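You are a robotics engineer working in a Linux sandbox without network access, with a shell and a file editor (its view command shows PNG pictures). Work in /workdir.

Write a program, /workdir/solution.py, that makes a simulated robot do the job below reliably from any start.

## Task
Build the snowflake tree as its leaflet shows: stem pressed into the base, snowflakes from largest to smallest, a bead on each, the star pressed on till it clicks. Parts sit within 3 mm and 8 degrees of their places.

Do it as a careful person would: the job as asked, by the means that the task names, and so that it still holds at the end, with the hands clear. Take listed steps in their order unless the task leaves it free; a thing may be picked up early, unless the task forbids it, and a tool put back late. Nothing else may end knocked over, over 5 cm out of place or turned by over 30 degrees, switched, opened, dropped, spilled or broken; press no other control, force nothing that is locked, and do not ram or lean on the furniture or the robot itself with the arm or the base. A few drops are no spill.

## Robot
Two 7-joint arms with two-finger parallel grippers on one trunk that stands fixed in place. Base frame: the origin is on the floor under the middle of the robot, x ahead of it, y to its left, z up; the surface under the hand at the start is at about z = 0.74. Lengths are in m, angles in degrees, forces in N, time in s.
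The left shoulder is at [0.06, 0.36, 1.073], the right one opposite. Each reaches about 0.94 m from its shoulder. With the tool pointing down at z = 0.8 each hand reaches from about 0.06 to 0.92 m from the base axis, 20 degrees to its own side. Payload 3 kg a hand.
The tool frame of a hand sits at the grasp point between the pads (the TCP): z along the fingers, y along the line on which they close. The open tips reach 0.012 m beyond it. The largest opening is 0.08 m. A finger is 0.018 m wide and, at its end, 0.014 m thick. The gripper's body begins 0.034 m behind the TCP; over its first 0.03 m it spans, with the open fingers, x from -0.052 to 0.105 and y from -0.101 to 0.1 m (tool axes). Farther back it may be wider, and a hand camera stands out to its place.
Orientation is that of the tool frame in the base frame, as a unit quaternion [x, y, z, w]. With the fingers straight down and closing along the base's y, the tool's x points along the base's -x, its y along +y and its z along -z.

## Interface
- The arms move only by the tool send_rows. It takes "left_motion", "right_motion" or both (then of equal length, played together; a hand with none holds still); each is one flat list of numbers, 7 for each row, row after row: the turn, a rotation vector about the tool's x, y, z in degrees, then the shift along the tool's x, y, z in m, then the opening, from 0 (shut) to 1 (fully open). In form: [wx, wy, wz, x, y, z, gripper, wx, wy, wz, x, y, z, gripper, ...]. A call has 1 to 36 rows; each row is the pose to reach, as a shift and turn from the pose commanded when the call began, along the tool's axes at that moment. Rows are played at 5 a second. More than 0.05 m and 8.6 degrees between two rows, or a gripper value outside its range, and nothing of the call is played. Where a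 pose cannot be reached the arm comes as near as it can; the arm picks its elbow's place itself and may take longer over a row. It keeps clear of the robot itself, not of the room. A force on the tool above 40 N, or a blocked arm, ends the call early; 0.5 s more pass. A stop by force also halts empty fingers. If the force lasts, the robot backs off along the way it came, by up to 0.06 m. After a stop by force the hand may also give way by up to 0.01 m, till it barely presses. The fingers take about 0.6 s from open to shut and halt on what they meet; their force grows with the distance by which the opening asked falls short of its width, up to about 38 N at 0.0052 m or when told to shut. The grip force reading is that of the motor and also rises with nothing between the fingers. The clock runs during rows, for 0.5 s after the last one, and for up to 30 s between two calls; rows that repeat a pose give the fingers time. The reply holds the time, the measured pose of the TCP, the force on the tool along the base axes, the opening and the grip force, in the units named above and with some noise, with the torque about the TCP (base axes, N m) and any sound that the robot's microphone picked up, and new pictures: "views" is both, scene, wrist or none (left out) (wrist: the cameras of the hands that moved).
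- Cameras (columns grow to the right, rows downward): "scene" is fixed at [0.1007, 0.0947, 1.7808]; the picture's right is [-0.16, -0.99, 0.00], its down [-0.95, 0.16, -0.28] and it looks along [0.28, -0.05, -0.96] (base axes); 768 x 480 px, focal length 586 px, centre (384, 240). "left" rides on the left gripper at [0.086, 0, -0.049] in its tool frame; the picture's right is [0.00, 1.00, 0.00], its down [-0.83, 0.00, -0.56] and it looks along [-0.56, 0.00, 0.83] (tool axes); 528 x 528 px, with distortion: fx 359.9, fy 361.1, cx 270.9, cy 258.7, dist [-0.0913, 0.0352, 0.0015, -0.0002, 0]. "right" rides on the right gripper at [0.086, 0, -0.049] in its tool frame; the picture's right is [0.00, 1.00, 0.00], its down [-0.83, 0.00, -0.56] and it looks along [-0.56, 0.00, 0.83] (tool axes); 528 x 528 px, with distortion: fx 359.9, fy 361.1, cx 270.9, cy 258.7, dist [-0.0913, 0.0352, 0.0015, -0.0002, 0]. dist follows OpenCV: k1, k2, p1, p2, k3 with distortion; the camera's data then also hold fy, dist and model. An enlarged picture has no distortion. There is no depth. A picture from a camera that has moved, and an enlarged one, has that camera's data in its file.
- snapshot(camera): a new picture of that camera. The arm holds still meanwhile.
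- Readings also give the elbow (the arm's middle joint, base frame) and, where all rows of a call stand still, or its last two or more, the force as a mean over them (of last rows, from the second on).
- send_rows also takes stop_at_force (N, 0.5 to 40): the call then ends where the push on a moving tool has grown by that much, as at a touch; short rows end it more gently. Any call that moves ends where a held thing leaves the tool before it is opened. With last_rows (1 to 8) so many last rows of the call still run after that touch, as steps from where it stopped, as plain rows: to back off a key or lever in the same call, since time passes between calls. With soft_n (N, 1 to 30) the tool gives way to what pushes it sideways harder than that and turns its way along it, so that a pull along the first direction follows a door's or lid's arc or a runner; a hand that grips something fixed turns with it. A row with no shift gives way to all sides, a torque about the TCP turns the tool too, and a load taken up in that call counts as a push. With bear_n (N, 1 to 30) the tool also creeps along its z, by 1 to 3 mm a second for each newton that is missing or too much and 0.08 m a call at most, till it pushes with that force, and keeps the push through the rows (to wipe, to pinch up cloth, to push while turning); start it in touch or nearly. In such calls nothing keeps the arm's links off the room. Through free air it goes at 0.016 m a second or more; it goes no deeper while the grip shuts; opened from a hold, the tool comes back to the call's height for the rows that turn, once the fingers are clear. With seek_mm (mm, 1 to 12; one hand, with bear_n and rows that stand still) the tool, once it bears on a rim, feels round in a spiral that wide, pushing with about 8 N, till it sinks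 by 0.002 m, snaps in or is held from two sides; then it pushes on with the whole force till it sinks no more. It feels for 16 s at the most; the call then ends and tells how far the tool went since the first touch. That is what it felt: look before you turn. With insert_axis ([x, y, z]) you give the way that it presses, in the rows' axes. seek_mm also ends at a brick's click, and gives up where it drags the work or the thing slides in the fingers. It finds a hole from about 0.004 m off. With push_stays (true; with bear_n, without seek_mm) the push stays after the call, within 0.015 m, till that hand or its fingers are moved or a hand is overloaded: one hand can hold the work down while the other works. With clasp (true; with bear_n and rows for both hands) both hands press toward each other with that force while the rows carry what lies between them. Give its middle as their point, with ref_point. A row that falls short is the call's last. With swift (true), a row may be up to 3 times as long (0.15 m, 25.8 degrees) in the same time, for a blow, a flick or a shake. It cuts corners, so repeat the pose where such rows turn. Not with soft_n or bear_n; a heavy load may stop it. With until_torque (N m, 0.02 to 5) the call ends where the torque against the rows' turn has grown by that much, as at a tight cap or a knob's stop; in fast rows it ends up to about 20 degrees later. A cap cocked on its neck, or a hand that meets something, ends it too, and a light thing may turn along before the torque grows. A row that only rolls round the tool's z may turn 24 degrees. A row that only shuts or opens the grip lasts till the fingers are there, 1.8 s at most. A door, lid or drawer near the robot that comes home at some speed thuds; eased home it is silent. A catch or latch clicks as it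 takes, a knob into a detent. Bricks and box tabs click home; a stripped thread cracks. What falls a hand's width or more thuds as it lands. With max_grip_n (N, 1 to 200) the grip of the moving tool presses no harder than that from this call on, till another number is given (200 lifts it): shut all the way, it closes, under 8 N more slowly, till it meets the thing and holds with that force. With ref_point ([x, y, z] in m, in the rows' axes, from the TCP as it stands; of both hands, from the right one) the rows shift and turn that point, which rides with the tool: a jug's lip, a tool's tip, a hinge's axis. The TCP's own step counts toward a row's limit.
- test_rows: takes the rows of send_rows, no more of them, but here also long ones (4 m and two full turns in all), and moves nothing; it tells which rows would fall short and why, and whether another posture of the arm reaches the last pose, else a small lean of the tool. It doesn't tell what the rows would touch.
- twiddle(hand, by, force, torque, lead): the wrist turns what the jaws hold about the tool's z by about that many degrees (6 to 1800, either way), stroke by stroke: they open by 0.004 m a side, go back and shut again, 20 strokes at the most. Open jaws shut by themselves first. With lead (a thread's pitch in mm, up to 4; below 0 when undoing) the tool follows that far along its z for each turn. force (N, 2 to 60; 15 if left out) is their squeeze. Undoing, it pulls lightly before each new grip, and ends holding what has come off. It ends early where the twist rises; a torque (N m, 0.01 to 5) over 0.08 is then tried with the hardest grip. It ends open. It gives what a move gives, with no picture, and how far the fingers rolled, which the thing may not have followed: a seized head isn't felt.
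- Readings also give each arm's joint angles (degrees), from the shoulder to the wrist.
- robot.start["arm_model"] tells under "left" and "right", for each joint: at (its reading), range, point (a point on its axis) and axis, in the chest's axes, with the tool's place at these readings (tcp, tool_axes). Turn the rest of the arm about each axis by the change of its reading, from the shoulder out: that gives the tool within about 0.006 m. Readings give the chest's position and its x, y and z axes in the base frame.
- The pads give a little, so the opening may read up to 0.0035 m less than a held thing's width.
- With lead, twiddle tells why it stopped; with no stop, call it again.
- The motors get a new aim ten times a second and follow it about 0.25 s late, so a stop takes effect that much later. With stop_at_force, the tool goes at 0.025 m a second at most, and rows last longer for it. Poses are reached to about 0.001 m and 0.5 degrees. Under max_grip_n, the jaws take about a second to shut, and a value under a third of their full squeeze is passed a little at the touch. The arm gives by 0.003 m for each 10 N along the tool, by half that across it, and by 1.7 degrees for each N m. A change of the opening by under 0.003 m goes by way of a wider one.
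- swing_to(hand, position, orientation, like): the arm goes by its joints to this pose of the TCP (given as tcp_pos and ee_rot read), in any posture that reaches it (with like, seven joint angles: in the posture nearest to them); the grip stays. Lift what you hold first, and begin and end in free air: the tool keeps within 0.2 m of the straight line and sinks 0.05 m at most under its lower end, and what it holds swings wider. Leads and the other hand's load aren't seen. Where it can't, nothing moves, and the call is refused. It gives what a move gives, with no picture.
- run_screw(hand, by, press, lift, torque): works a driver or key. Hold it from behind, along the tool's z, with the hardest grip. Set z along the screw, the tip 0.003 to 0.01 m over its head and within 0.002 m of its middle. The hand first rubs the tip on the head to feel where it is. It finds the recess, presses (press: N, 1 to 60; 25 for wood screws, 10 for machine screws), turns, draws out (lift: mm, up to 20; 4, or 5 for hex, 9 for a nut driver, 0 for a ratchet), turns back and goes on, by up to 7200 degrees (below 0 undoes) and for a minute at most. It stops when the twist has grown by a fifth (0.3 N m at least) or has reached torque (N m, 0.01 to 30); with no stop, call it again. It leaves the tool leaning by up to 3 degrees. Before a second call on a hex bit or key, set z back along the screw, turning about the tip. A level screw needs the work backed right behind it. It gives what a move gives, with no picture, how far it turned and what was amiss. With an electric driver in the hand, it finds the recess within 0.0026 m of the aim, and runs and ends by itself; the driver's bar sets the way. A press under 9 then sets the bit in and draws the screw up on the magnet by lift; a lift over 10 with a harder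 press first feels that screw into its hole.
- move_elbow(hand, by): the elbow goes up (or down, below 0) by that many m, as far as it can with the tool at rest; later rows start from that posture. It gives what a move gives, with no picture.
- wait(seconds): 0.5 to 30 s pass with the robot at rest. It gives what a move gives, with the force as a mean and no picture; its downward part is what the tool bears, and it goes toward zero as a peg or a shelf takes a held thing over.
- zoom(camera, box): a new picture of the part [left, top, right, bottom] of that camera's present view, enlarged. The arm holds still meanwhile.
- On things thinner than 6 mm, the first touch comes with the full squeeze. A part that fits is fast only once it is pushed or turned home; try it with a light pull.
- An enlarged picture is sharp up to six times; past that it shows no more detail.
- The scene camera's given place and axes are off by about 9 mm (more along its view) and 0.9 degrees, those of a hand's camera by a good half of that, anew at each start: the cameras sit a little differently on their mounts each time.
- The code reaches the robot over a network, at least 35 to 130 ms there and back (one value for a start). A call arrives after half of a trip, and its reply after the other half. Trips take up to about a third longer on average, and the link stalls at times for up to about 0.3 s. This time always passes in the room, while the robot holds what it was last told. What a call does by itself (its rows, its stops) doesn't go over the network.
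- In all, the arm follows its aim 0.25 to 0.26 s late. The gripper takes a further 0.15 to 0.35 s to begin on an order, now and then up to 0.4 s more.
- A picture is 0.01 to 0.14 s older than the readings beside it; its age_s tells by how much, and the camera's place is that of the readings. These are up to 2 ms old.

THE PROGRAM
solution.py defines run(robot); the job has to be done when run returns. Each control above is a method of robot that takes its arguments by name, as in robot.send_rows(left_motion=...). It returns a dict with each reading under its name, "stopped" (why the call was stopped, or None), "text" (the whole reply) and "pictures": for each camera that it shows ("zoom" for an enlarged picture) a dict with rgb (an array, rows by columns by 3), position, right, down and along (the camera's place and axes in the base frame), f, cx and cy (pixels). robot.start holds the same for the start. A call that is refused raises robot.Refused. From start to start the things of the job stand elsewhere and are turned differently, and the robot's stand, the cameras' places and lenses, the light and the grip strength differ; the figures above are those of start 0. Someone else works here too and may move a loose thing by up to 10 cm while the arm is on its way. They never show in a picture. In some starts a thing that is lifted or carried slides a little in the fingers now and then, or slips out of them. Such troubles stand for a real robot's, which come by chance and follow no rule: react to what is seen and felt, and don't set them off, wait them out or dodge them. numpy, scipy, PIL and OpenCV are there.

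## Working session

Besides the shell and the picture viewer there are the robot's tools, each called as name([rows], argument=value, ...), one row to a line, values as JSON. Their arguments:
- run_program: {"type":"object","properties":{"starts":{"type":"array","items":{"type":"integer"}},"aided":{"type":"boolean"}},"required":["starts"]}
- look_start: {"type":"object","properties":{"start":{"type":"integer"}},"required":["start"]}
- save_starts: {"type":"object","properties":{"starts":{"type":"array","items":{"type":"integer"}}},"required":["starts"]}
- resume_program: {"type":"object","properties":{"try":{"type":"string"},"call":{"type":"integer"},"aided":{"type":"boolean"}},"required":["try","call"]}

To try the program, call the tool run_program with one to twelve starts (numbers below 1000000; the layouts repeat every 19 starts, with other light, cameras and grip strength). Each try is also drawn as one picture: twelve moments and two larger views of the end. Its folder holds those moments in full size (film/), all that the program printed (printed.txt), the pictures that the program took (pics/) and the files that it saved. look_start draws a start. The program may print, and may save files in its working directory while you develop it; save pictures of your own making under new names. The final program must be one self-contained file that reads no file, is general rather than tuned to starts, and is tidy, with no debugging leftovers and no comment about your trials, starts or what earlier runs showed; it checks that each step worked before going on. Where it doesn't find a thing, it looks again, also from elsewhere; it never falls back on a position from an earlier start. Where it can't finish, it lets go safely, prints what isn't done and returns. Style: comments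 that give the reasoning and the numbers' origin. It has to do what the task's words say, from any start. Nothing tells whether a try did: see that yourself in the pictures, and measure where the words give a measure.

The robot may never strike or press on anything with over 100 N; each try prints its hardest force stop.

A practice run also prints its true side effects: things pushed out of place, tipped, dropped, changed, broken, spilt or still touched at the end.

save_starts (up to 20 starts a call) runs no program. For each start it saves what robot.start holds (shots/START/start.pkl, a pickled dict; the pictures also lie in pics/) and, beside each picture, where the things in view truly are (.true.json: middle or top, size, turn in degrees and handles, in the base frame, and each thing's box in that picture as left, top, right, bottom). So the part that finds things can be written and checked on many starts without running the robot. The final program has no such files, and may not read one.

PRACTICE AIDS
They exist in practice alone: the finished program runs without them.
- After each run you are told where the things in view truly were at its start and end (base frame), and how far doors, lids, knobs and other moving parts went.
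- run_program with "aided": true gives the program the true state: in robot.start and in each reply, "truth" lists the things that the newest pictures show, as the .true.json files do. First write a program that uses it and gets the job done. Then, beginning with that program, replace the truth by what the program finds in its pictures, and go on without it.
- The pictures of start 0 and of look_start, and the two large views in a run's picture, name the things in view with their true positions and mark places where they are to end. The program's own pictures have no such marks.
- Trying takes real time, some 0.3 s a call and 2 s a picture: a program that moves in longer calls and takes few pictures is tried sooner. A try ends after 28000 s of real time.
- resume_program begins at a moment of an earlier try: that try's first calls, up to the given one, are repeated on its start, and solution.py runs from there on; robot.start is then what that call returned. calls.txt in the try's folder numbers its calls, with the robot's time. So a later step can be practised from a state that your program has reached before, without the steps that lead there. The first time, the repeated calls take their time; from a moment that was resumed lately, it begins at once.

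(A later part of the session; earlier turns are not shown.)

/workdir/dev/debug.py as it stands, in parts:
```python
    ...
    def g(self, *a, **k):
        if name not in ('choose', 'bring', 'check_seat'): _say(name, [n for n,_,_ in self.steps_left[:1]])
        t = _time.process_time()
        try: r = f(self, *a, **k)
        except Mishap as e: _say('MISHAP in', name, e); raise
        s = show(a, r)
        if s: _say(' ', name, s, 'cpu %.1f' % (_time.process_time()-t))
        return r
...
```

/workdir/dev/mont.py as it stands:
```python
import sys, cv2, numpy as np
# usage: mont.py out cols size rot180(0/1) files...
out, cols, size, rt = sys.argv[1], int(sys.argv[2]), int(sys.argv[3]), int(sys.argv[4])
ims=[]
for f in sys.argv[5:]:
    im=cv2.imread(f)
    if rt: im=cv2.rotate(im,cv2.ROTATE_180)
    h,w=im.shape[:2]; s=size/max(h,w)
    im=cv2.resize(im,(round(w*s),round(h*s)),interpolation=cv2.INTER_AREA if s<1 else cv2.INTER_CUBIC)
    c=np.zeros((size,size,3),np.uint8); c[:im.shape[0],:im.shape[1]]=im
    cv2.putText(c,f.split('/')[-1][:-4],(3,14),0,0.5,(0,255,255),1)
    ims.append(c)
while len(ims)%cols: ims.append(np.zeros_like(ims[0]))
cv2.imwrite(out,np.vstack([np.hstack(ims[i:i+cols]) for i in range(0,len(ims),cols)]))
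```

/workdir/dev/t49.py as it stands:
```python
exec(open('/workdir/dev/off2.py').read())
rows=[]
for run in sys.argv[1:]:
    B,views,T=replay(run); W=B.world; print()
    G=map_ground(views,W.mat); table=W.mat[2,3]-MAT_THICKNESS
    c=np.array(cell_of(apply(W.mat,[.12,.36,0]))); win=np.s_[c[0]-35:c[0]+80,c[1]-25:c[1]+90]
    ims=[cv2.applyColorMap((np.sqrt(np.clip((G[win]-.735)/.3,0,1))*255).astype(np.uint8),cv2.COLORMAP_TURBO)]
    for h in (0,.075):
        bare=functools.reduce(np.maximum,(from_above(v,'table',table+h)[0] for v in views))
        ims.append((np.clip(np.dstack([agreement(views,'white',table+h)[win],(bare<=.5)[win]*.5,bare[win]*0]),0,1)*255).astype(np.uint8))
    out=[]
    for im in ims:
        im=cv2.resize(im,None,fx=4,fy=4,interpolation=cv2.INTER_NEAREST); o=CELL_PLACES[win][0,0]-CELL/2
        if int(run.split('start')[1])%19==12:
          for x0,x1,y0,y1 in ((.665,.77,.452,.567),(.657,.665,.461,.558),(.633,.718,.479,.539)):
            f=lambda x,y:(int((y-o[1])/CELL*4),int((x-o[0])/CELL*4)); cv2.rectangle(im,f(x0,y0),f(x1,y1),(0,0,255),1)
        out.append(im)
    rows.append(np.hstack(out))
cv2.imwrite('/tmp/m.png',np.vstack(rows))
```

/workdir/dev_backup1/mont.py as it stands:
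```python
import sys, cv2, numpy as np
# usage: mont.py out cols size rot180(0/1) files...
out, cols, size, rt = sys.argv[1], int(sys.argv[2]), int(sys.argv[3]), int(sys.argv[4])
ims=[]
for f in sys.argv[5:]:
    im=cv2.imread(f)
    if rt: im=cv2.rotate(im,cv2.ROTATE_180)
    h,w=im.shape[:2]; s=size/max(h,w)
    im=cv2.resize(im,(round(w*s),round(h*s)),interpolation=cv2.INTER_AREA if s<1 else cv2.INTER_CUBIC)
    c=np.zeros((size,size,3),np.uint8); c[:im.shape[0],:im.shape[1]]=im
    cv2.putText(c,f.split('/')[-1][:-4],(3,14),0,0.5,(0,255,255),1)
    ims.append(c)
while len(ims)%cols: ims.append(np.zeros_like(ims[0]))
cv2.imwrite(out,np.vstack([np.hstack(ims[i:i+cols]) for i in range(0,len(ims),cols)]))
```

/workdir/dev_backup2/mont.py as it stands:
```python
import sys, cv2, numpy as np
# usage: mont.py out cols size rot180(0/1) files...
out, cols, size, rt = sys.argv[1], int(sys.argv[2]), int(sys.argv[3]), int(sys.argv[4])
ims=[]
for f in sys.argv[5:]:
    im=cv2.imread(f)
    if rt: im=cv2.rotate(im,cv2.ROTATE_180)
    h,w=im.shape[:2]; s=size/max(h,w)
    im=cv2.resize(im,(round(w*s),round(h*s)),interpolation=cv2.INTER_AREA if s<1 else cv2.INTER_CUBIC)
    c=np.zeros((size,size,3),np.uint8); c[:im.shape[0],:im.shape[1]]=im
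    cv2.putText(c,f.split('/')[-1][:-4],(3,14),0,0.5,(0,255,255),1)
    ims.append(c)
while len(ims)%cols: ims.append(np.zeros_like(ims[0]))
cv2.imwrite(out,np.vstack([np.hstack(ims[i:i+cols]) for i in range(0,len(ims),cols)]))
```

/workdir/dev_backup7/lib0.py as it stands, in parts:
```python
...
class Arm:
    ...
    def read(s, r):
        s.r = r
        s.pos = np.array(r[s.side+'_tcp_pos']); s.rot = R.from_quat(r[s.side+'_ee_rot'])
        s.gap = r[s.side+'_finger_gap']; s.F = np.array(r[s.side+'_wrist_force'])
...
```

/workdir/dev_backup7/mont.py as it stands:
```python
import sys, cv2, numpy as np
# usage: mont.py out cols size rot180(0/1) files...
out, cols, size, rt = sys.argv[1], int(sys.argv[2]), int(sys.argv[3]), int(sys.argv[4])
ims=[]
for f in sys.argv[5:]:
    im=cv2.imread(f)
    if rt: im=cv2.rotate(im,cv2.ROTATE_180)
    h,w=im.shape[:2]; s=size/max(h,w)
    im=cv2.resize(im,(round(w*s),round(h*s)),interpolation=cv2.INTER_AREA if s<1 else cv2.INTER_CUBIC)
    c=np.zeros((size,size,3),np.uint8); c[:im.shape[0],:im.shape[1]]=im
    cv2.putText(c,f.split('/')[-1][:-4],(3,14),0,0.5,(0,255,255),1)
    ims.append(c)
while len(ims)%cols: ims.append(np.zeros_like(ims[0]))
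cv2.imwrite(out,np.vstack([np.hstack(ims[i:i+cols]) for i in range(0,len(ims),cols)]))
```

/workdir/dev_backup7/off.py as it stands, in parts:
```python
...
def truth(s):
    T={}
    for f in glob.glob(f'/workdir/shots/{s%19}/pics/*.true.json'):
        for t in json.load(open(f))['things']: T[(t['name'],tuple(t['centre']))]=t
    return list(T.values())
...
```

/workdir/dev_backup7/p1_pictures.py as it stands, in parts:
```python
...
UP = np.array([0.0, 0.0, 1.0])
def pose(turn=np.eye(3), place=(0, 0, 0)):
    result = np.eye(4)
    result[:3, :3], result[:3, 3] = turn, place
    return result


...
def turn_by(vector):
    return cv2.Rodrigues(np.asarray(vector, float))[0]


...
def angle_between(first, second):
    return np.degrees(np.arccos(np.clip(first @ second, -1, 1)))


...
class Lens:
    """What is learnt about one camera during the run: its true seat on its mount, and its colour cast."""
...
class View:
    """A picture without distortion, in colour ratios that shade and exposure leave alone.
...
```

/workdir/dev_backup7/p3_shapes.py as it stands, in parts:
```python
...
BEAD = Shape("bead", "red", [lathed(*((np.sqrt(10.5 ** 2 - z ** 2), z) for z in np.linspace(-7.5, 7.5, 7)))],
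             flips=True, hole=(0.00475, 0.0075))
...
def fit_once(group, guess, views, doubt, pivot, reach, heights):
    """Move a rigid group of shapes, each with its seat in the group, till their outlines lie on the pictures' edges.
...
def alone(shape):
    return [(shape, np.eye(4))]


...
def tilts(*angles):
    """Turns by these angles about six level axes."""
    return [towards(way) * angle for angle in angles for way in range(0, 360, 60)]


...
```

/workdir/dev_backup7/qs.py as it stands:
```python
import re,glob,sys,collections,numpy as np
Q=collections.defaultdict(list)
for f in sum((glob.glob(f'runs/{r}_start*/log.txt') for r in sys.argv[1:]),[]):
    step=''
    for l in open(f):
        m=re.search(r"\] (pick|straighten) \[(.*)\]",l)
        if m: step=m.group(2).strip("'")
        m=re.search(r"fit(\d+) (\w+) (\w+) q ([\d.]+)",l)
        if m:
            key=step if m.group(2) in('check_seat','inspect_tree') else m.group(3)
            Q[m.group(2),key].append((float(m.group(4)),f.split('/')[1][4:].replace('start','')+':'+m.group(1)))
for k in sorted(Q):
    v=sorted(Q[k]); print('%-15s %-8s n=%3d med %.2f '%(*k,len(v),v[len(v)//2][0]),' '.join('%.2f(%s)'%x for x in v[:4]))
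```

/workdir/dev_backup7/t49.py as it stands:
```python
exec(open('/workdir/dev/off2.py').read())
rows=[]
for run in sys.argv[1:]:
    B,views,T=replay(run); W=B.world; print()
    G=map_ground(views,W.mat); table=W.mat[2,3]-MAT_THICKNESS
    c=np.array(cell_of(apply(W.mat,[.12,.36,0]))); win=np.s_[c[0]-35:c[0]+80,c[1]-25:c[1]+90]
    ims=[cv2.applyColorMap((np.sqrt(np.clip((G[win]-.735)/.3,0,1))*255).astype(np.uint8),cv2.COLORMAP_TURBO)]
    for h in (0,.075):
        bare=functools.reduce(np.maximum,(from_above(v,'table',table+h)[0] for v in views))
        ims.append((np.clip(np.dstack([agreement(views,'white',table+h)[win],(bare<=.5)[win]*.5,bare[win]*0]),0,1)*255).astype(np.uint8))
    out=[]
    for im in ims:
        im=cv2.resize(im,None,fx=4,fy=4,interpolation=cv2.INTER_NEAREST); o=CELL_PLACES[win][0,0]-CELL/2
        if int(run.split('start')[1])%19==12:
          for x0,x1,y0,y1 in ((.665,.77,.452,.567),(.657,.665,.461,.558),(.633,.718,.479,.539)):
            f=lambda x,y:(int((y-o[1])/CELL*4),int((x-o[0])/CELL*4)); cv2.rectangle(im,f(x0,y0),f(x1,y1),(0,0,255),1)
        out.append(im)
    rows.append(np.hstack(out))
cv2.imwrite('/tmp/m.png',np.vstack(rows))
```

run_program(starts=[335,31,50,69,88,107], aided=true)

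```text
start 335: the program ran to its end; ended at 272 s after 149 calls; force stops 0; side effects: none; picture: runs/031_start335/film.png
truly, at the start (base frame, m): huge green snowflake middle [0.635, 0.35, 0.766], turned -90.0 degrees; red wooden bead middle [0.752, 0.347, 0.747], turned -31.0 degrees; large white snowflake middle [0.64, -0.205, 0.766], turned -67.0 degrees; red wooden bead middle [0.63, 0.449, 0.747], turned -157.0 degrees; large green snowflake middle [0.49, 0.34, 0.766], turned -44.0 degrees; red wooden bead middle [0.713, 0.185, 0.759], turned 8.0 degrees; medium white snowflake middle [0.5, -0.2, 0.766], turned -21.0 degrees; red wooden bead middle [0.497, -0.081, 0.759], turned -101.0 degrees; medium green snowflake middle [0.65, 0.215, 0.766], turned 2.0 degrees; red wooden bead middle [0.357, -0.051, 0.747], turned -157.0 degrees; small white snowflake middle [0.655, -0.075, 0.766], turned 25.0 degrees; red wooden bead middle [0.405, 0.197, 0.759], turned -135.0 degrees; small green snowflake middle [0.54, 0.22, 0.766], turned 48.0 degrees; red wooden bead middle [0.372, 0.139, 0.747], turned 6.0 degrees; tree stem middle [0.55, -0.08, 0.845], turned -90.0 degrees; gold star topper middle [0.435, -0.125, 0.783], turned -90.0 degrees
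truly, at the end (base frame, m): huge green snowflake middle [0.59, 0.071, 0.8], turned -90.0 degrees; red wooden bead middle [0.752, 0.347, 0.747], turned -31.0 degrees; large white snowflake middle [0.64, -0.205, 0.766], turned -67.0 degrees; red wooden bead middle [0.589, 0.071, 0.81], turned -154.0 degrees; large green snowflake middle [0.49, 0.34, 0.766], turned -44.0 degrees; red wooden bead middle [0.713, 0.185, 0.759], turned 8.0 degrees; medium white snowflake middle [0.5, -0.2, 0.766], turned -21.0 degrees; red wooden bead middle [0.497, -0.081, 0.759], turned -101.0 degrees; medium green snowflake middle [0.65, 0.215, 0.766], turned 2.0 degrees; red wooden bead middle [0.357, -0.051, 0.747], turned -157.0 degrees; small white snowflake middle [0.655, -0.075, 0.766], turned 25.0 degrees; red wooden bead middle [0.405, 0.197, 0.759], turned -135.0 degrees; small green snowflake middle [0.54, 0.22, 0.766], turned 48.0 degrees; red wooden bead middle [0.372, 0.139, 0.747], turned 6.0 degrees; tree stem middle [0.59, 0.07, 0.852], turned -82.0 degrees; gold star topper middle [0.435, -0.125, 0.783], turned -90.0 degrees
truly, parts that move: red mailer right back ear turns from 90 (shut) to 0 (open) degrees: 0 at the start, 0 to 0 on the way, 0 at the end
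Stopped, because experiment over. Not done: flake 2, bead 2, flake 3, bead 3, flake 4, bead 4, flake 5, bead 5, flake 6, bead 6, flake 7, bead 7, star.

start 31: the program ran to its end; ended at 269 s after 146 calls; force stops 0; side effects: none; picture: runs/031_start31/film.png
truly, at the start (base frame, m): huge green snowflake middle [0.635, 0.35, 0.766], turned -90.0 degrees; red wooden bead middle [0.752, 0.347, 0.747], turned -31.0 degrees; large white snowflake middle [0.64, -0.205, 0.766], turned -67.0 degrees; red wooden bead middle [0.63, 0.449, 0.747], turned -157.0 degrees; large green snowflake middle [0.49, 0.34, 0.766], turned -44.0 degrees; red wooden bead middle [0.713, 0.185, 0.759], turned 8.0 degrees; medium white snowflake middle [0.5, -0.2, 0.766], turned -21.0 degrees; red wooden bead middle [0.497, -0.081, 0.759], turned -101.0 degrees; medium green snowflake middle [0.65, 0.215, 0.766], turned 2.0 degrees; red wooden bead middle [0.357, -0.051, 0.747], turned -157.0 degrees; small white snowflake middle [0.655, -0.075, 0.766], turned 25.0 degrees; red wooden bead middle [0.405, 0.197, 0.759], turned -135.0 degrees; small green snowflake middle [0.54, 0.22, 0.766], turned 48.0 degrees; red wooden bead middle [0.372, 0.139, 0.747], turned 6.0 degrees; tree stem middle [0.55, -0.08, 0.845], turned -90.0 degrees; gold star topper middle [0.435, -0.125, 0.783], turned -90.0 degrees
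truly, at the end (base frame, m): huge green snowflake middle [0.591, 0.07, 0.8], turned -90.0 degrees; red wooden bead middle [0.752, 0.347, 0.747], turned -31.0 degrees; large white snowflake middle [0.64, -0.205, 0.766], turned -67.0 degrees; red wooden bead middle [0.591, 0.071, 0.81], turned -152.0 degrees; large green snowflake middle [0.49, 0.34, 0.766], turned -44.0 degrees; red wooden bead middle [0.713, 0.185, 0.759], turned 8.0 degrees; medium white snowflake middle [0.5, -0.2, 0.766], turned -21.0 degrees; red wooden bead middle [0.497, -0.081, 0.759], turned -101.0 degrees; medium green snowflake middle [0.65, 0.215, 0.766], turned 2.0 degrees; red wooden bead middle [0.357, -0.051, 0.747], turned -157.0 degrees; small white snowflake middle [0.655, -0.075, 0.766], turned 25.0 degrees; red wooden bead middle [0.405, 0.197, 0.759], turned -135.0 degrees; small green snowflake middle [0.54, 0.22, 0.766], turned 48.0 degrees; red wooden bead middle [0.372, 0.139, 0.747], turned 6.0 degrees; tree stem middle [0.591, 0.071, 0.852], turned -87.0 degrees; gold star topper middle [0.435, -0.125, 0.783], turned -90.0 degrees
Stopped, because experiment over. Not done: flake 2, bead 2, flake 3, bead 3, flake 4, bead 4, flake 5, bead 5, flake 6, bead 6, flake 7, bead 7, star.

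start 50: the program ran to its end; ended at 349 s after 166 calls; force stops 0; side effects: none; picture: runs/031_start50/film.png
truly, at the start (base frame, m): huge green snowflake middle [0.635, 0.35, 0.766], turned -90.0 degrees; red wooden bead middle [0.752, 0.347, 0.747], turned -31.0 degrees; large white snowflake middle [0.64, -0.205, 0.766], turned -67.0 degrees; red wooden bead middle [0.63, 0.449, 0.747], turned -157.0 degrees; large green snowflake middle [0.49, 0.34, 0.766], turned -44.0 degrees; red wooden bead middle [0.713, 0.185, 0.759], turned 8.0 degrees; medium white snowflake middle [0.5, -0.2, 0.766], turned -21.0 degrees; red wooden bead middle [0.497, -0.081, 0.759], turned -101.0 degrees; medium green snowflake middle [0.65, 0.215, 0.766], turned 2.0 degrees; red wooden bead middle [0.357, -0.051, 0.747], turned -157.0 degrees; small white snowflake middle [0.655, -0.075, 0.766], turned 25.0 degrees; red wooden bead middle [0.405, 0.197, 0.759], turned -135.0 degrees; small green snowflake middle [0.54, 0.22, 0.766], turned 48.0 degrees; red wooden bead middle [0.372, 0.139, 0.747], turned 6.0 degrees; tree stem middle [0.55, -0.08, 0.845], turned -90.0 degrees; gold star topper middle [0.435, -0.125, 0.783], turned -90.0 degrees
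truly, at the end (base frame, m): huge green snowflake middle [0.59, 0.07, 0.8], turned -90.0 degrees; red wooden bead middle [0.589, 0.07, 0.81], turned -35.0 degrees; large white snowflake middle [0.64, -0.205, 0.766], turned -67.0 degrees; red wooden bead middle [0.63, 0.449, 0.747], turned -157.0 degrees; large green snowflake middle [0.49, 0.34, 0.766], turned -44.0 degrees; red wooden bead middle [0.713, 0.185, 0.759], turned 8.0 degrees; medium white snowflake middle [0.5, -0.2, 0.766], turned -21.0 degrees; red wooden bead middle [0.497, -0.081, 0.759], turned -101.0 degrees; medium green snowflake middle [0.65, 0.215, 0.766], turned 2.0 degrees; red wooden bead middle [0.357, -0.051, 0.747], turned -157.0 degrees; small white snowflake middle [0.655, -0.075, 0.766], turned 25.0 degrees; red wooden bead middle [0.405, 0.197, 0.759], turned -135.0 degrees; small green snowflake middle [0.54, 0.22, 0.766], turned 48.0 degrees; red wooden bead middle [0.372, 0.139, 0.747], turned 6.0 degrees; tree stem middle [0.589, 0.07, 0.852], turned -88.0 degrees; gold star topper middle [0.435, -0.125, 0.783], turned -90.0 degrees
bead 1: no hand gets at it as it seems to lie
Stopped, because experiment over. Not done: flake 2, bead 2, flake 3, bead 3, flake 4, bead 4, flake 5, bead 5, flake 6, bead 6, flake 7, bead 7, star.

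start 69: the program ran to its end; ended at 734 s after 279 calls; force stops 0; side effects: none; picture: runs/031_start69/film.png
truly, at the start (base frame, m): huge green snowflake middle [0.635, 0.35, 0.766], turned -90.0 degrees; red wooden bead middle [0.752, 0.347, 0.747], turned -31.0 degrees; large white snowflake middle [0.64, -0.205, 0.766], turned -67.0 degrees; red wooden bead middle [0.63, 0.449, 0.747], turned -157.0 degrees; large green snowflake middle [0.49, 0.34, 0.766], turned -44.0 degrees; red wooden bead middle [0.713, 0.185, 0.759], turned 8.0 degrees; medium white snowflake middle [0.5, -0.2, 0.766], turned -21.0 degrees; red wooden bead middle [0.497, -0.081, 0.759], turned -101.0 degrees; medium green snowflake middle [0.65, 0.215, 0.766], turned 2.0 degrees; red wooden bead middle [0.357, -0.051, 0.747], turned -157.0 degrees; small white snowflake middle [0.655, -0.075, 0.766], turned 25.0 degrees; red wooden bead middle [0.405, 0.197, 0.759], turned -135.0 degrees; small green snowflake middle [0.54, 0.22, 0.766], turned 48.0 degrees; red wooden bead middle [0.372, 0.139, 0.747], turned 6.0 degrees; tree stem middle [0.55, -0.08, 0.845], turned -90.0 degrees; gold star topper middle [0.435, -0.125, 0.783], turned -90.0 degrees
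truly, at the end (base frame, m): huge green snowflake middle [0.591, 0.07, 0.8], turned -90.0 degrees; red wooden bead middle [0.752, 0.347, 0.747], turned -31.0 degrees; large white snowflake middle [0.64, -0.205, 0.766], turned -67.0 degrees; red wooden bead middle [0.629, 0.504, 0.747], turned -162.0 degrees; large green snowflake middle [0.49, 0.34, 0.766], turned -44.0 degrees; red wooden bead middle [0.713, 0.185, 0.759], turned 8.0 degrees; medium white snowflake middle [0.5, -0.2, 0.766], turned -21.0 degrees; red wooden bead middle [0.497, -0.081, 0.759], turned -101.0 degrees; medium green snowflake middle [0.65, 0.215, 0.766], turned 2.0 degrees; red wooden bead middle [0.357, -0.051, 0.747], turned -157.0 degrees; small white snowflake middle [0.655, -0.075, 0.766], turned 25.0 degrees; red wooden bead middle [0.405, 0.197, 0.759], turned -135.0 degrees; small green snowflake middle [0.54, 0.22, 0.766], turned 48.0 degrees; red wooden bead middle [0.372, 0.139, 0.747], turned 6.0 degrees; tree stem middle [0.59, 0.07, 0.852], turned -98.0 degrees; gold star topper middle [0.435, -0.125, 0.783], turned -90.0 degrees
bead: it is not where it was seen
bead 1: no hand gets at it as it seems to lie
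bead 1: no hand gets at it as it seems to lie
bead 1: no hand gets at it as it seems to lie
bead 1: no hand gets at it as it seems to lie
bead 1: no hand gets at it as it seems to lie
bead 1: no hand gets at it as it seems to lie
bead 1: no hand gets at it as it seems to lie
bead 1: no hand gets at it as it seems to lie
bead 1: no hand gets at it as it seems to lie
Stopped, because bead 1 would not go on. Not done: bead 1, flake 2, bead 2, flake 3, bead 3, flake 4, bead 4, flake 5, bead 5, flake 6, bead 6, flake 7, bead 7, star.

start 88: the program ran to its end; ended at 291 s after 152 calls; force stops 0; side effects: none; picture: runs/031_start88/film.png
truly, at the start (base frame, m): huge green snowflake middle [0.635, 0.35, 0.766], turned -90.0 degrees; red wooden bead middle [0.752, 0.347, 0.747], turned -31.0 degrees; large white snowflake middle [0.64, -0.205, 0.766], turned -67.0 degrees; red wooden bead middle [0.63, 0.449, 0.747], turned -157.0 degrees; large green snowflake middle [0.49, 0.34, 0.766], turned -44.0 degrees; red wooden bead middle [0.713, 0.185, 0.759], turned 8.0 degrees; medium white snowflake middle [0.5, -0.2, 0.766], turned -21.0 degrees; red wooden bead middle [0.497, -0.081, 0.759], turned -101.0 degrees; medium green snowflake middle [0.65, 0.215, 0.766], turned 2.0 degrees; red wooden bead middle [0.357, -0.051, 0.747], turned -157.0 degrees; small white snowflake middle [0.655, -0.075, 0.766], turned 25.0 degrees; red wooden bead middle [0.405, 0.197, 0.759], turned -135.0 degrees; small green snowflake middle [0.54, 0.22, 0.766], turned 48.0 degrees; red wooden bead middle [0.372, 0.139, 0.747], turned 6.0 degrees; tree stem middle [0.55, -0.08, 0.845], turned -90.0 degrees; gold star topper middle [0.435, -0.125, 0.783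], turned -90.0 degrees
truly, at the end (base frame, m): huge green snowflake middle [0.59, 0.07, 0.801], turned -90.0 degrees; red wooden bead middle [0.752, 0.347, 0.747], turned -31.0 degrees; large white snowflake middle [0.64, -0.205, 0.766], turned -67.0 degrees; red wooden bead middle [0.59, 0.069, 0.811], turned -156.0 degrees; large green snowflake middle [0.49, 0.34, 0.766], turned -44.0 degrees; red wooden bead middle [0.713, 0.185, 0.759], turned 8.0 degrees; medium white snowflake middle [0.5, -0.2, 0.766], turned -21.0 degrees; red wooden bead middle [0.497, -0.081, 0.759], turned -101.0 degrees; medium green snowflake middle [0.65, 0.215, 0.766], turned 2.0 degrees; red wooden bead middle [0.357, -0.051, 0.747], turned -157.0 degrees; small white snowflake middle [0.655, -0.075, 0.766], turned 25.0 degrees; red wooden bead middle [0.405, 0.197, 0.759], turned -135.0 degrees; small green snowflake middle [0.54, 0.22, 0.766], turned 48.0 degrees; red wooden bead middle [0.372, 0.139, 0.747], turned 6.0 degrees; tree stem middle [0.59, 0.069, 0.853], turned -94.0 degrees; gold star topper middle [0.435, -0.125, 0.783], turned -90.0 degrees
Stopped, because experiment over. Not done: flake 2, bead 2, flake 3, bead 3, flake 4, bead 4, flake 5, bead 5, flake 6, bead 6, flake 7, bead 7, star.

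start 107: the program ran to its end; ended at 286 s after 156 calls; force stops 0; side effects: none; picture: runs/031_start107/film.png
truly, at the start (base frame, m): huge green snowflake middle [0.635, 0.35, 0.766], turned -90.0 degrees; red wooden bead middle [0.752, 0.348, 0.747], turned -31.0 degrees; large white snowflake middle [0.64, -0.205, 0.766], turned -67.0 degrees; red wooden bead middle [0.63, 0.449, 0.747], turned -156.0 degrees; large green snowflake middle [0.49, 0.34, 0.766], turned -44.0 degrees; red wooden bead middle [0.713, 0.185, 0.759], turned 8.0 degrees; medium white snowflake middle [0.5, -0.2, 0.766], turned -21.0 degrees; red wooden bead middle [0.497, -0.081, 0.759], turned -101.0 degrees; medium green snowflake middle [0.65, 0.215, 0.766], turned 2.0 degrees; red wooden bead middle [0.357, -0.051, 0.747], turned -157.0 degrees; small white snowflake middle [0.655, -0.075, 0.766], turned 25.0 degrees; red wooden bead middle [0.405, 0.197, 0.759], turned -135.0 degrees; small green snowflake middle [0.54, 0.22, 0.766], turned 48.0 degrees; red wooden bead middle [0.372, 0.139, 0.747], turned 6.0 degrees; tree stem middle [0.55, -0.08, 0.845], turned -90.0 degrees; gold star topper middle [0.435, -0.125, 0.783], turned -90.0 degrees
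truly, at the end (base frame, m): huge green snowflake middle [0.59, 0.07, 0.8], turned -90.0 degrees; red wooden bead middle [0.752, 0.348, 0.747], turned -31.0 degrees; large white snowflake middle [0.64, -0.205, 0.766], turned -67.0 degrees; red wooden bead middle [0.591, 0.07, 0.81], turned -155.0 degrees; large green snowflake middle [0.49, 0.34, 0.766], turned -44.0 degrees; red wooden bead middle [0.713, 0.185, 0.759], turned 8.0 degrees; medium white snowflake middle [0.5, -0.2, 0.766], turned -21.0 degrees; red wooden bead middle [0.497, -0.081, 0.759], turned -101.0 degrees; medium green snowflake middle [0.65, 0.215, 0.766], turned 2.0 degrees; red wooden bead middle [0.357, -0.051, 0.747], turned -157.0 degrees; small white snowflake middle [0.655, -0.075, 0.766], turned 25.0 degrees; red wooden bead middle [0.405, 0.197, 0.759], turned -135.0 degrees; small green snowflake middle [0.54, 0.22, 0.766], turned 48.0 degrees; red wooden bead middle [0.372, 0.139, 0.747], turned 6.0 degrees; tree stem middle [0.591, 0.07, 0.852], turned -96.0 degrees; gold star topper middle [0.435, -0.125, 0.783], turned -90.0 degrees
truly, parts that move: red mailer right inner wall turns from 90 (shut) to 0 (open) degrees: 0 at the start, 0 to 0 on the way, 0 at the end
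Stopped, because experiment over. Not done: flake 2, bead 2, flake 3, bead 3, flake 4, bead 4, flake 5, bead 5, flake 6, bead 6, flake 7, bead 7, star.
```

```bash
cd /workdir; for s in 335 31 50 69 88 107; do echo == $s; grep "PRINTER\|choose bead\|choose NONE\|MISHAP\|stopped in.*left\|inspect bead\|there bead" runs/031_start$s/log.txt | cut -c1-170 | head -12; done; python dev/t49.py 031_start50 031_start88
```

```text
== 335
[63 87s] PRINTER side 0.450 front 0.666 bead [0.6311 0.4476 0.7466]
[122 213s]   choose bead left [0.631 0.446 0.758] head 75 tilt 40 cost 16.8 fall 0.028 cpu 8.0
[126 232s]   fit018 inspect bead q 0.93 d [-0.8 -0.4 -0.6] 1.5 deg tilt 1.5 ERR [ 0.3 -1.8 -0.9] yaw 0.0 truetilt 0
[126 232s]   fit019 inspect bead q 0.92 d [ 0.   0.2 -0.1] 0.8 deg tilt 0.6 ERR [ 0.3 -1.6 -0.4] yaw -0.0 truetilt 0
[132 240s]   fit020 is_still_there bead q 0.69 d [0.  0.1 0. ] 1.1 deg tilt 1.1 ERR [ 0.3 -1.5 -0.3] yaw 0.0 truetilt 0
== 31
[64 88s] PRINTER side 0.452 front 0.666 bead [0.6304 0.4485 0.7467]
[119 211s]   choose bead left [0.63  0.447 0.757] head 77 tilt 40 cost 16.0 fall 0.029 cpu 7.0
[123 229s]   fit018 inspect bead q 0.90 d [-1.1 -0.3 -0. ] 2.0 deg tilt 1.5 ERR [-0.7 -0.8 -0.4] yaw 0.0 truetilt 0
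[123 229s]   fit019 inspect bead q 0.88 d [0. 0. 0.] 1.2 deg tilt 0.8 ERR [-0.7 -0.8 -0.3] yaw 0.0 truetilt 0
[127 236s]   fit020 is_still_there bead q 0.73 d [ 0.1 -0.4  0.1] 1.1 deg tilt 1.1 ERR [-0.5 -1.2 -0.2] yaw -0.0 truetilt 0
== 50
[64 92s] PRINTER side 0.454 front 0.668 bead [0.6303 0.45   0.7469]
[121 217s]   choose bead left [0.63  0.448 0.758] head 75 tilt 40 cost 16.8 fall 0.028 cpu 6.2
[125 234s]   fit018 inspect bead q 0.74 d [ 0.1 -1.1 -2.6] 44.1 deg tilt 44.1 ERR [ 0.4 -0.1 -2.7] yaw 0.0 truetilt 0
[125 234s]   fit019 inspect bead q 0.75 d [ 0.   0.  -0.1] 4.1 deg tilt 44.1 ERR [ 0.4 -0.1 -2.8] yaw 0.0 truetilt 0
[125 234s]   choose NONE cpu 7.2
[125 234s]   choose NONE cpu 7.9
[142 288s]   choose bead left [0.75  0.348 0.757] head 45 tilt 40 cost 23.5 fall 0.029 cpu 8.3
[147 314s]   fit020 is_still_there bead q 0.00 d [0. 0. 0.] 0.0 deg tilt 0.0 ERR [-0.2  2.  -0.1] yaw 0.0 truetilt 180
== 69
[64 89s] PRINTER side 0.452 front 0.666 bead [0.6306 0.4481 0.7469]
[122 215s]   choose bead left [0.63  0.446 0.758] head 75 tilt 40 cost 16.8 fall 0.028 cpu 7.6
[126 233s]   fit018 inspect bead q 0.00 d [0. 0. 0.] 0.0 deg tilt 0.0 ERR [ 0.6 -0.9 -0.1] yaw 0.0 truetilt 0
[126 233s]   fit019 inspect bead q 0.00 d [0. 0. 0.] 0.0 deg tilt 0.0 ERR [ 0.6 -0.9 -0.1] yaw 0.0 truetilt 0
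[126 233s] MISHAP in pick it is not where it was seen
[143 258s]   choose NONE cpu 8.5
[143 258s]   choose NONE cpu 8.3
[143 258s]   choose NONE cpu 8.3
[158 310s]   choose NONE cpu 7.1
[158 310s]   choose NONE cpu 5.9
[158 310s]   choose NONE cpu 4.0
[173 363s]   choose NONE cpu 7.9
== 88
[63 90s] PRINTER side 0.452 front 0.668 bead [0.6302 0.4493 0.747 ]
[125 230s]   choose bead left [0.63  0.447 0.757] head 75 tilt 40 cost 14.9 fall 0.029 cpu 7.9
[129 249s]   fit018 inspect bead q 0.75 d [-0.5 -0.9 -1.3] 1.7 deg tilt 0.6 ERR [-0.4 -0.6 -1.3] yaw 0.0 truetilt 0
[129 249s]   fit019 inspect bead q 0.77 d [ 0.1  0.3 -0.1] 1.9 deg tilt 0.3 ERR [-0.3 -0.3 -0.1] yaw 0.0 truetilt 0
[133 257s]   fit020 is_still_there bead q 0.69 d [0.3 0.3 0.1] 1.3 deg tilt 1.3 ERR [ 0. -0.  0.] yaw 0.0 truetilt 0
== 107
[64 93s] PRINTER side 0.452 front 0.668 bead [0.6307 0.4495 0.7467]
[127 223s]   choose bead left [0.63  0.448 0.757] head 75 tilt 40 cost 15.0 fall 0.029 cpu 7.4
[130 241s]     send_rows left {'stop_at_force': 3} [0.6323, 0.4481, 0.8193] [-0.2, 0.0, 0.4] 0.0305 stopped in row 12 (left hand): the force on the tool changed by as muc
[132 243s]   fit018 inspect bead q 0.84 d [-0.2 -0.5 -1.4] 2.0 deg tilt 2.0 ERR [ 0.6  0.  -1.7] yaw 0.0 truetilt 0
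[132 243s]   fit019 inspect bead q 0.93 d [0.1 0.3 0. ] 0.8 deg tilt 0.7 ERR [ 0.6  0.3 -0.3] yaw -0.0 truetilt 0
[136 250s]   fit020 is_still_there bead q 0.72 d [ 0.  -0.1  0. ] 0.7 deg tilt 0.7 ERR [ 0.7  0.2 -0.3] yaw 0.0 truetilt 0
mat [0.5502 0.0712 0.7514] 0.02 q 0.89 
mat [0.5493 0.0705 0.7515] -0.04 q 0.90 
```

View /tmp/m.png

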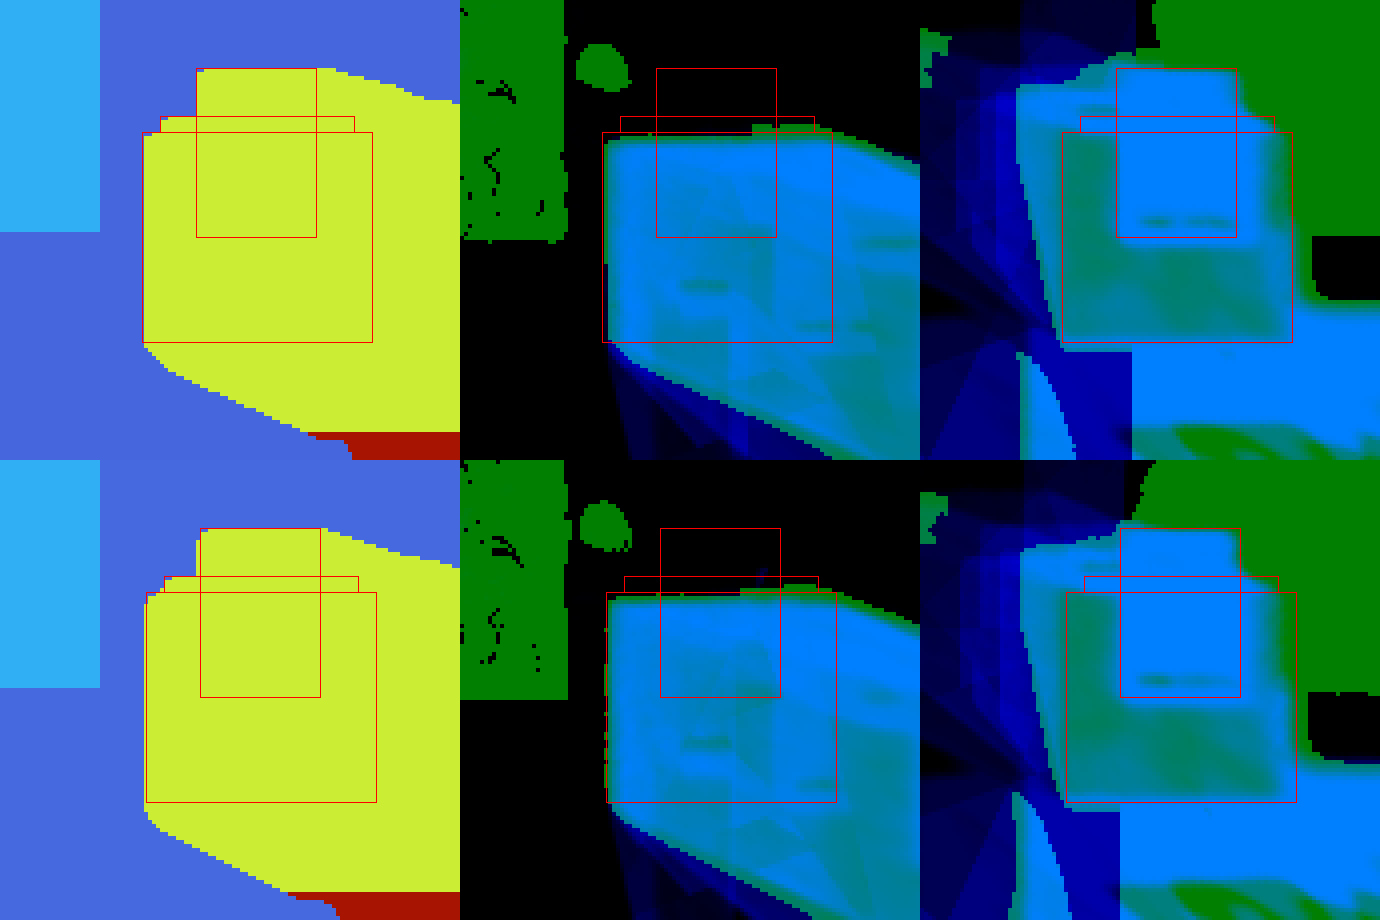

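```bash
cd /workdir; python dev/mont.py /tmp/m.png 3 528 0 runs/031_start50/f018.jpg runs/031_start88/f018.jpg runs/031_start335/f018.jpg; python - <<'EOF'
exec(open('/workdir/dev/off2.py').read())
R=[]
for s in range(19):
    T=truth(s); st=[t for t in T if 'stem' in t['name']]
    if not st: print(s,'no stem'); continue
    m=np.array(st[0]['centre'][:2])+[0,.15]
    b=[np.array(t['centre'][:2])-m for t in T if 'bead' in t['name']]; R+=b
R=np.array(R); print(len(R),R.min(0),R.max(0)); print(np.round(R[np.argsort(-R[:,1])][:14]*1e3).astype(int).tolist()); print(np.round(R[np.argsort(-R[:,0])][:14]*1e3).astype(int).tolist()); print(np.round(R[np.argsort(R[:,0])][:8]*1e3).astype(int).tolist())
EOF
```

```text
133 [-0.201 -0.399] [0.203 0.387]
[[-23, 387], [80, 379], [29, 376], [-56, 371], [202, 277], [178, 274], [-159, 268], [179, 252], [-183, 235], [-195, 208], [-152, 198], [-152, 196], [-188, 195], [189, 186]]
[[203, 173], [202, 277], [201, -3], [189, 186], [179, 252], [178, 274], [176, -59], [163, 115], [160, 79], [159, 13], [153, 80], [144, -72], [139, -23], [134, 9]]
[[-201, -103], [-200, -44], [-199, -225], [-195, 208], [-193, -121], [-192, -245], [-189, 37], [-189, -23]]
```

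View /tmp/m.png

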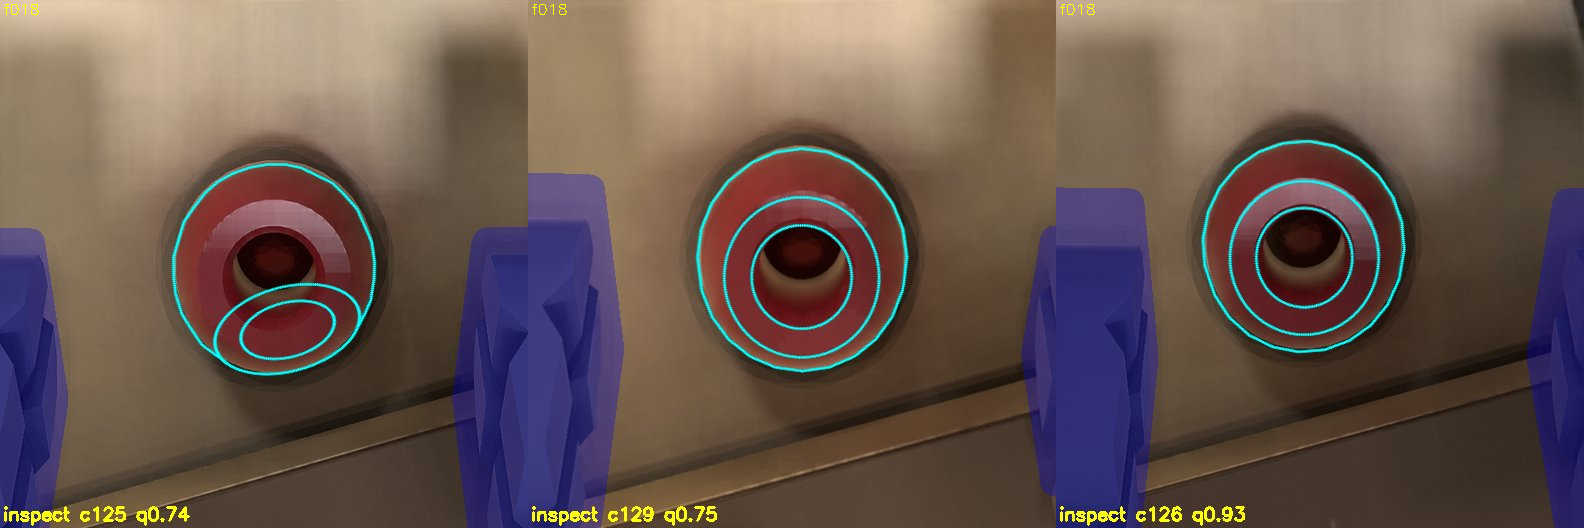

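```bash
cd /workdir; cat dev/off.py | head -50; cat dev/t44.py | head -30; grep -l "d%03d\|d0\*\|d\*.pkl" dev/t*.py dev/qs.py
```

```text
import json, glob, time, sys, os
for f in ('head','p1_pictures','p2_calib','p3_shapes','p4_world'):
    if os.path.exists(f'/workdir/dev/{f}.py'): exec(open(f'/workdir/dev/{f}.py').read())
np.set_printoptions(precision=4, suppress=True, linewidth=170)
def pic(path):
    p = json.load(open(path[:-4]+'.json')); p['rgb'] = cv2.imread(path)[..., ::-1]; return p
def truth(s):
    T={}
    for f in glob.glob(f'/workdir/shots/{s%19}/pics/*.true.json'):
        for t in json.load(open(f))['things']: T[(t['name'],tuple(t['centre']))]=t
    return list(T.values())
def picture_of(view, items, size=400, crop=True):
    im = view.rgb[..., ::-1].copy(); pts=[]
    for shape, place in items:
        for P,_,_ in contours(shape,place,view):
            if len(P): pts.append(view.project(apply(place,P[::1+len(P)//70])))
    pts=np.vstack(pts); lo,hi=np.clip(pts.min(0),0,528),np.clip(pts.max(0),0,528)
    c=(lo+hi)/2; h=max((hi-lo).max()*.62,20) if crop else 264
    if not crop: c=view.size/2
    k=size/(2*h); M=np.array([[k,0,size/2-k*c[0]],[0,k,size/2-k*c[1]]])
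    im[view.hidden>0]=im[view.hidden>0]*.6+np.array([100,0,0])
    im=cv2.warpAffine(im,M,(size,size),flags=cv2.INTER_CUBIC)
    for p in pts@M[:,:2].T+M[:,2]:
        if abs(p).max()<5000: cv2.circle(im,(int(p[0]*16),int(p[1]*16)),12,(255,255,0),-1,cv2.LINE_AA,4)
    return im
def montage(ims, cols, out='/tmp/a.png'):
    ims=list(ims)
    while len(ims)%cols: ims.append(ims[0]*0)
    cv2.imwrite(out,np.vstack([np.hstack(ims[i:i+cols]) for i in range(0,len(ims),cols)]))
_init=View.__init__
def _keep(self,picture,lens):
    _init(self,picture,lens); rgb=np.ascontiguousarray(picture['rgb'])
    if 'dist' in picture: rgb=cv2.undistort(rgb,np.array([[self.focal[0],0,self.centre[0]],[0,self.focal[1],self.centre[1]],[0,0,1]]),np.asarray(picture['dist'],float))
    self.rgb=rgb
View.__init__=_keep
def survey(run):
    V={}
    for side in ('left','right'):
        fs = sorted(glob.glob(f'runs/{run}/pics/*_{side}.png'))[1:7]
        lens = Lens(); vs = [View(pic(f), lens) for f in fs]; vs[0].learn_cast(); calibrate(vs[1:],lens); V[side]=vs
    return V
exec(open('/workdir/dev/off2.py').read())
for run in sys.argv[1:]:
    run=os.path.basename(run)
    try: B,views,T=replay(run)
    except Exception as e: print(run,'replay failed',repr(e)[:60]); continue
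    W=B.world; W.ground=map_ground(views,W.mat)
    B.unfound=[("base", BASE), ("stem", STEM)]
    B.find_in(views[:], W.on_mat(CELL_PLACES,0.15))
    if B.unfound: print(run,B.unfound); continue
    p=W.loose[0].place; q=fit(alone(STEM),p,[v for v in views if v.shows(v.project(p[:3,3]))],[1,1,1,1,1,1],heights=W.blinds(W.loose[0]))[1]
    print(run,'stem - base',((p-W.tree)[:3,3]*1e3).round(1),'tilt %.1f q %.2f'%(angle_between(p[:3,2],UP),q),flush=True)
dev/t14.py
dev/t31.py
dev/t45.py
```

```bash
cd /workdir; cat dev/t31.py | head -30; cat > dev/t53.py <<'EOF'
exec(open('/workdir/dev/off2.py').read())
def load(f):
    d=pickle.load(open(f,'rb')); vs=[]
    for v in d['views']:
        rgb=cv2.imdecode(v['jpg'],1); L=Lens(); L.cast=v['cast']; F=v['frame']
        vs.append(View(dict(rgb=rgb,position=F[:3,3],right=F[:3,0],down=F[:3,1],along=F[:3,2],f=v['focal'][0],fy=v['focal'][1],cx=v['centre'][0],cy=v['centre'][1]),L))
        vs[-1].hidden=np.unpackbits(v['hidden']).reshape(vs[-1].hidden.shape)
    return d,vs
if 't53' in sys.argv[0]:
  for f in sorted(f for a in sys.argv[1:] for f in glob.glob(f'runs/{a}/d*.pkl')):
    d=pickle.load(open(f,'rb'))
    if d['who']!='inspect' or d['kind']!='bead' or d['doubt'][0]!=8 or not d['truth']: continue
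    d,vs=load(f); g=d['guess']; t=min([t for t in d['truth'] if 'bead' in t['name']],key=lambda t:np.linalg.norm(t['centre']-g[:3,3]))
    pv=pose(place=g[:3,3]); R=[]
    for turn in [(0,0,0),*tilts(20,45,70,90)]:
        p,q=fit_once(alone(BEAD),pv@pose(turn_by(np.radians(turn)))@np.linalg.inv(pv)@g,vs,d['doubt'],pv,d['reach'],None); a=angle_between(p[:3,2],UP); R.append((round(q,2),round(min(a,180-a))))
    tt=min(t['tilt'],180-t['tilt'])
    print(f[5:-4],'true',tt,'prior',R[0],'best right',max([r for r in R if abs(r[1]-tt)<12],default=None),'best wrong',max([r for r in R if abs(r[1]-tt)>=12],default=None),flush=True)
EOF
python dev/t53.py '031_*' '030_*'
```

```text
import pickle,glob,sys,numpy as np,re
for run in sys.argv[1:]:
    last={}; out=[]
    for f in sorted(glob.glob(run+'/d*.pkl')):
        d=pickle.load(open(f,'rb')); T=d['truth']
        base=[t for t in T if 'stem' in t['name'] and abs(t['centre'][2]-.852)<.002]
        if not base: continue
        b=np.array(base[0]['centre'])
        for t in T:
            if 'snowflake' in t['name'] and 'leaflet' not in t['name'] and np.hypot(*(np.array(t['centre'])-b)[:2])<.005:
                k=round((.114-max(t['size']))/.01)
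                if abs(t['centre'][2]-.8-.019*k)>.002: continue
                y=(t['yaw']+(30 if 'green' in t['name'] else 0)+30)%60-30
                if k not in last: out.append('%s:f%d=%.1f'%(f[-7:-4],k+1,y)); last[k]=y
                elif abs(y-last[k])>1.5: out.append('%s:f%d->%.1f!'%(f[-7:-4],k+1,y)); last[k]=y
    print(run[5:],*out)
030_start12/d018 true 0 prior (0.94, 3) best right (0.94, 3) best wrong (0.71, 49)
030_start12/d035 true 0 prior (0.93, 0) best right (0.93, 0) best wrong (0.75, 16)
030_start12/d052 true 0 prior (0.83, 0) best right (0.83, 0) best wrong (0.7, 13)
030_start12/d069 true 0 prior (0.91, 2) best right (0.91, 2) best wrong (0.7, 19)
030_start12/d086 true 0 prior (0.89, 1) best right (0.89, 1) best wrong (0.7, 22)
030_start12/d103 true 0 prior (0.82, 9) best right (0.82, 9) best wrong (0.67, 15)
030_start12/d120 true 0 prior (0.67, 8) best right (0.67, 8) best wrong (0.64, 21)
030_start12/d122 true 0 prior (0.0, 3) best right (0.0, 10) best wrong (0.0, 90)
030_start12/d124 true 0 prior (0.85, 1) best right (0.85, 1) best wrong (0.77, 47)
030_start335/d018 true 0 prior (1.0, 2) best right (1.0, 2) best wrong (0.78, 45)
030_start335/d035 true 0 prior (0.94, 0) best right (0.94, 0) best wrong (0.73, 18)
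030_start335/d052 true 0 prior (0.96, 0) best right (0.96, 0) best wrong (0.8, 12)
030_start335/d069 true 0 prior (0.95, 3) best right (0.95, 3) best wrong (0.77, 13)
030_start335/d071 true 0 prior (0.76, 1) best right (0.76, 1) best wrong (0.77, 14)
030_start335/d089 true 0 prior (0.95, 1) best right (0.95, 1) best wrong (0.7, 20)
030_start335/d107 true 0 prior (0.0, 0) best right (0.0, 0) best wrong (0.0, 90)
030_start335/d109 true 0 prior (0.86, 3) best right (0.86, 3) best wrong (0.63, 19)
030_start335/d111 true 0 prior (0.86, 3) best right (0.86, 3) best wrong (0.62, 20)
030_start335/d113 true 0 prior (0.85, 3) best right (0.85, 3) best wrong (0.61, 38)
031_start107/d018 true 0 prior (0.77, 4) best right (0.77, 4) best wrong (0.78, 45)
031_start31/d018 true 0 prior (0.78, 2) best right (0.78, 2) best wrong (0.75, 41)
031_start335/d018 true 0 prior (0.83, 1) best right (0.83, 1) best wrong (0.75, 44)
031_start50/d018 true 0 prior (0.79, 1) best right (0.79, 1) best wrong (0.74, 50)
031_start69/d018 true 0 prior (0.0, 0) best right (0.0, 0) best wrong (0.0, 90)
031_start88/d018 true 0 prior (0.75, 1) best right (0.75, 1) best wrong (0.74, 40)
```

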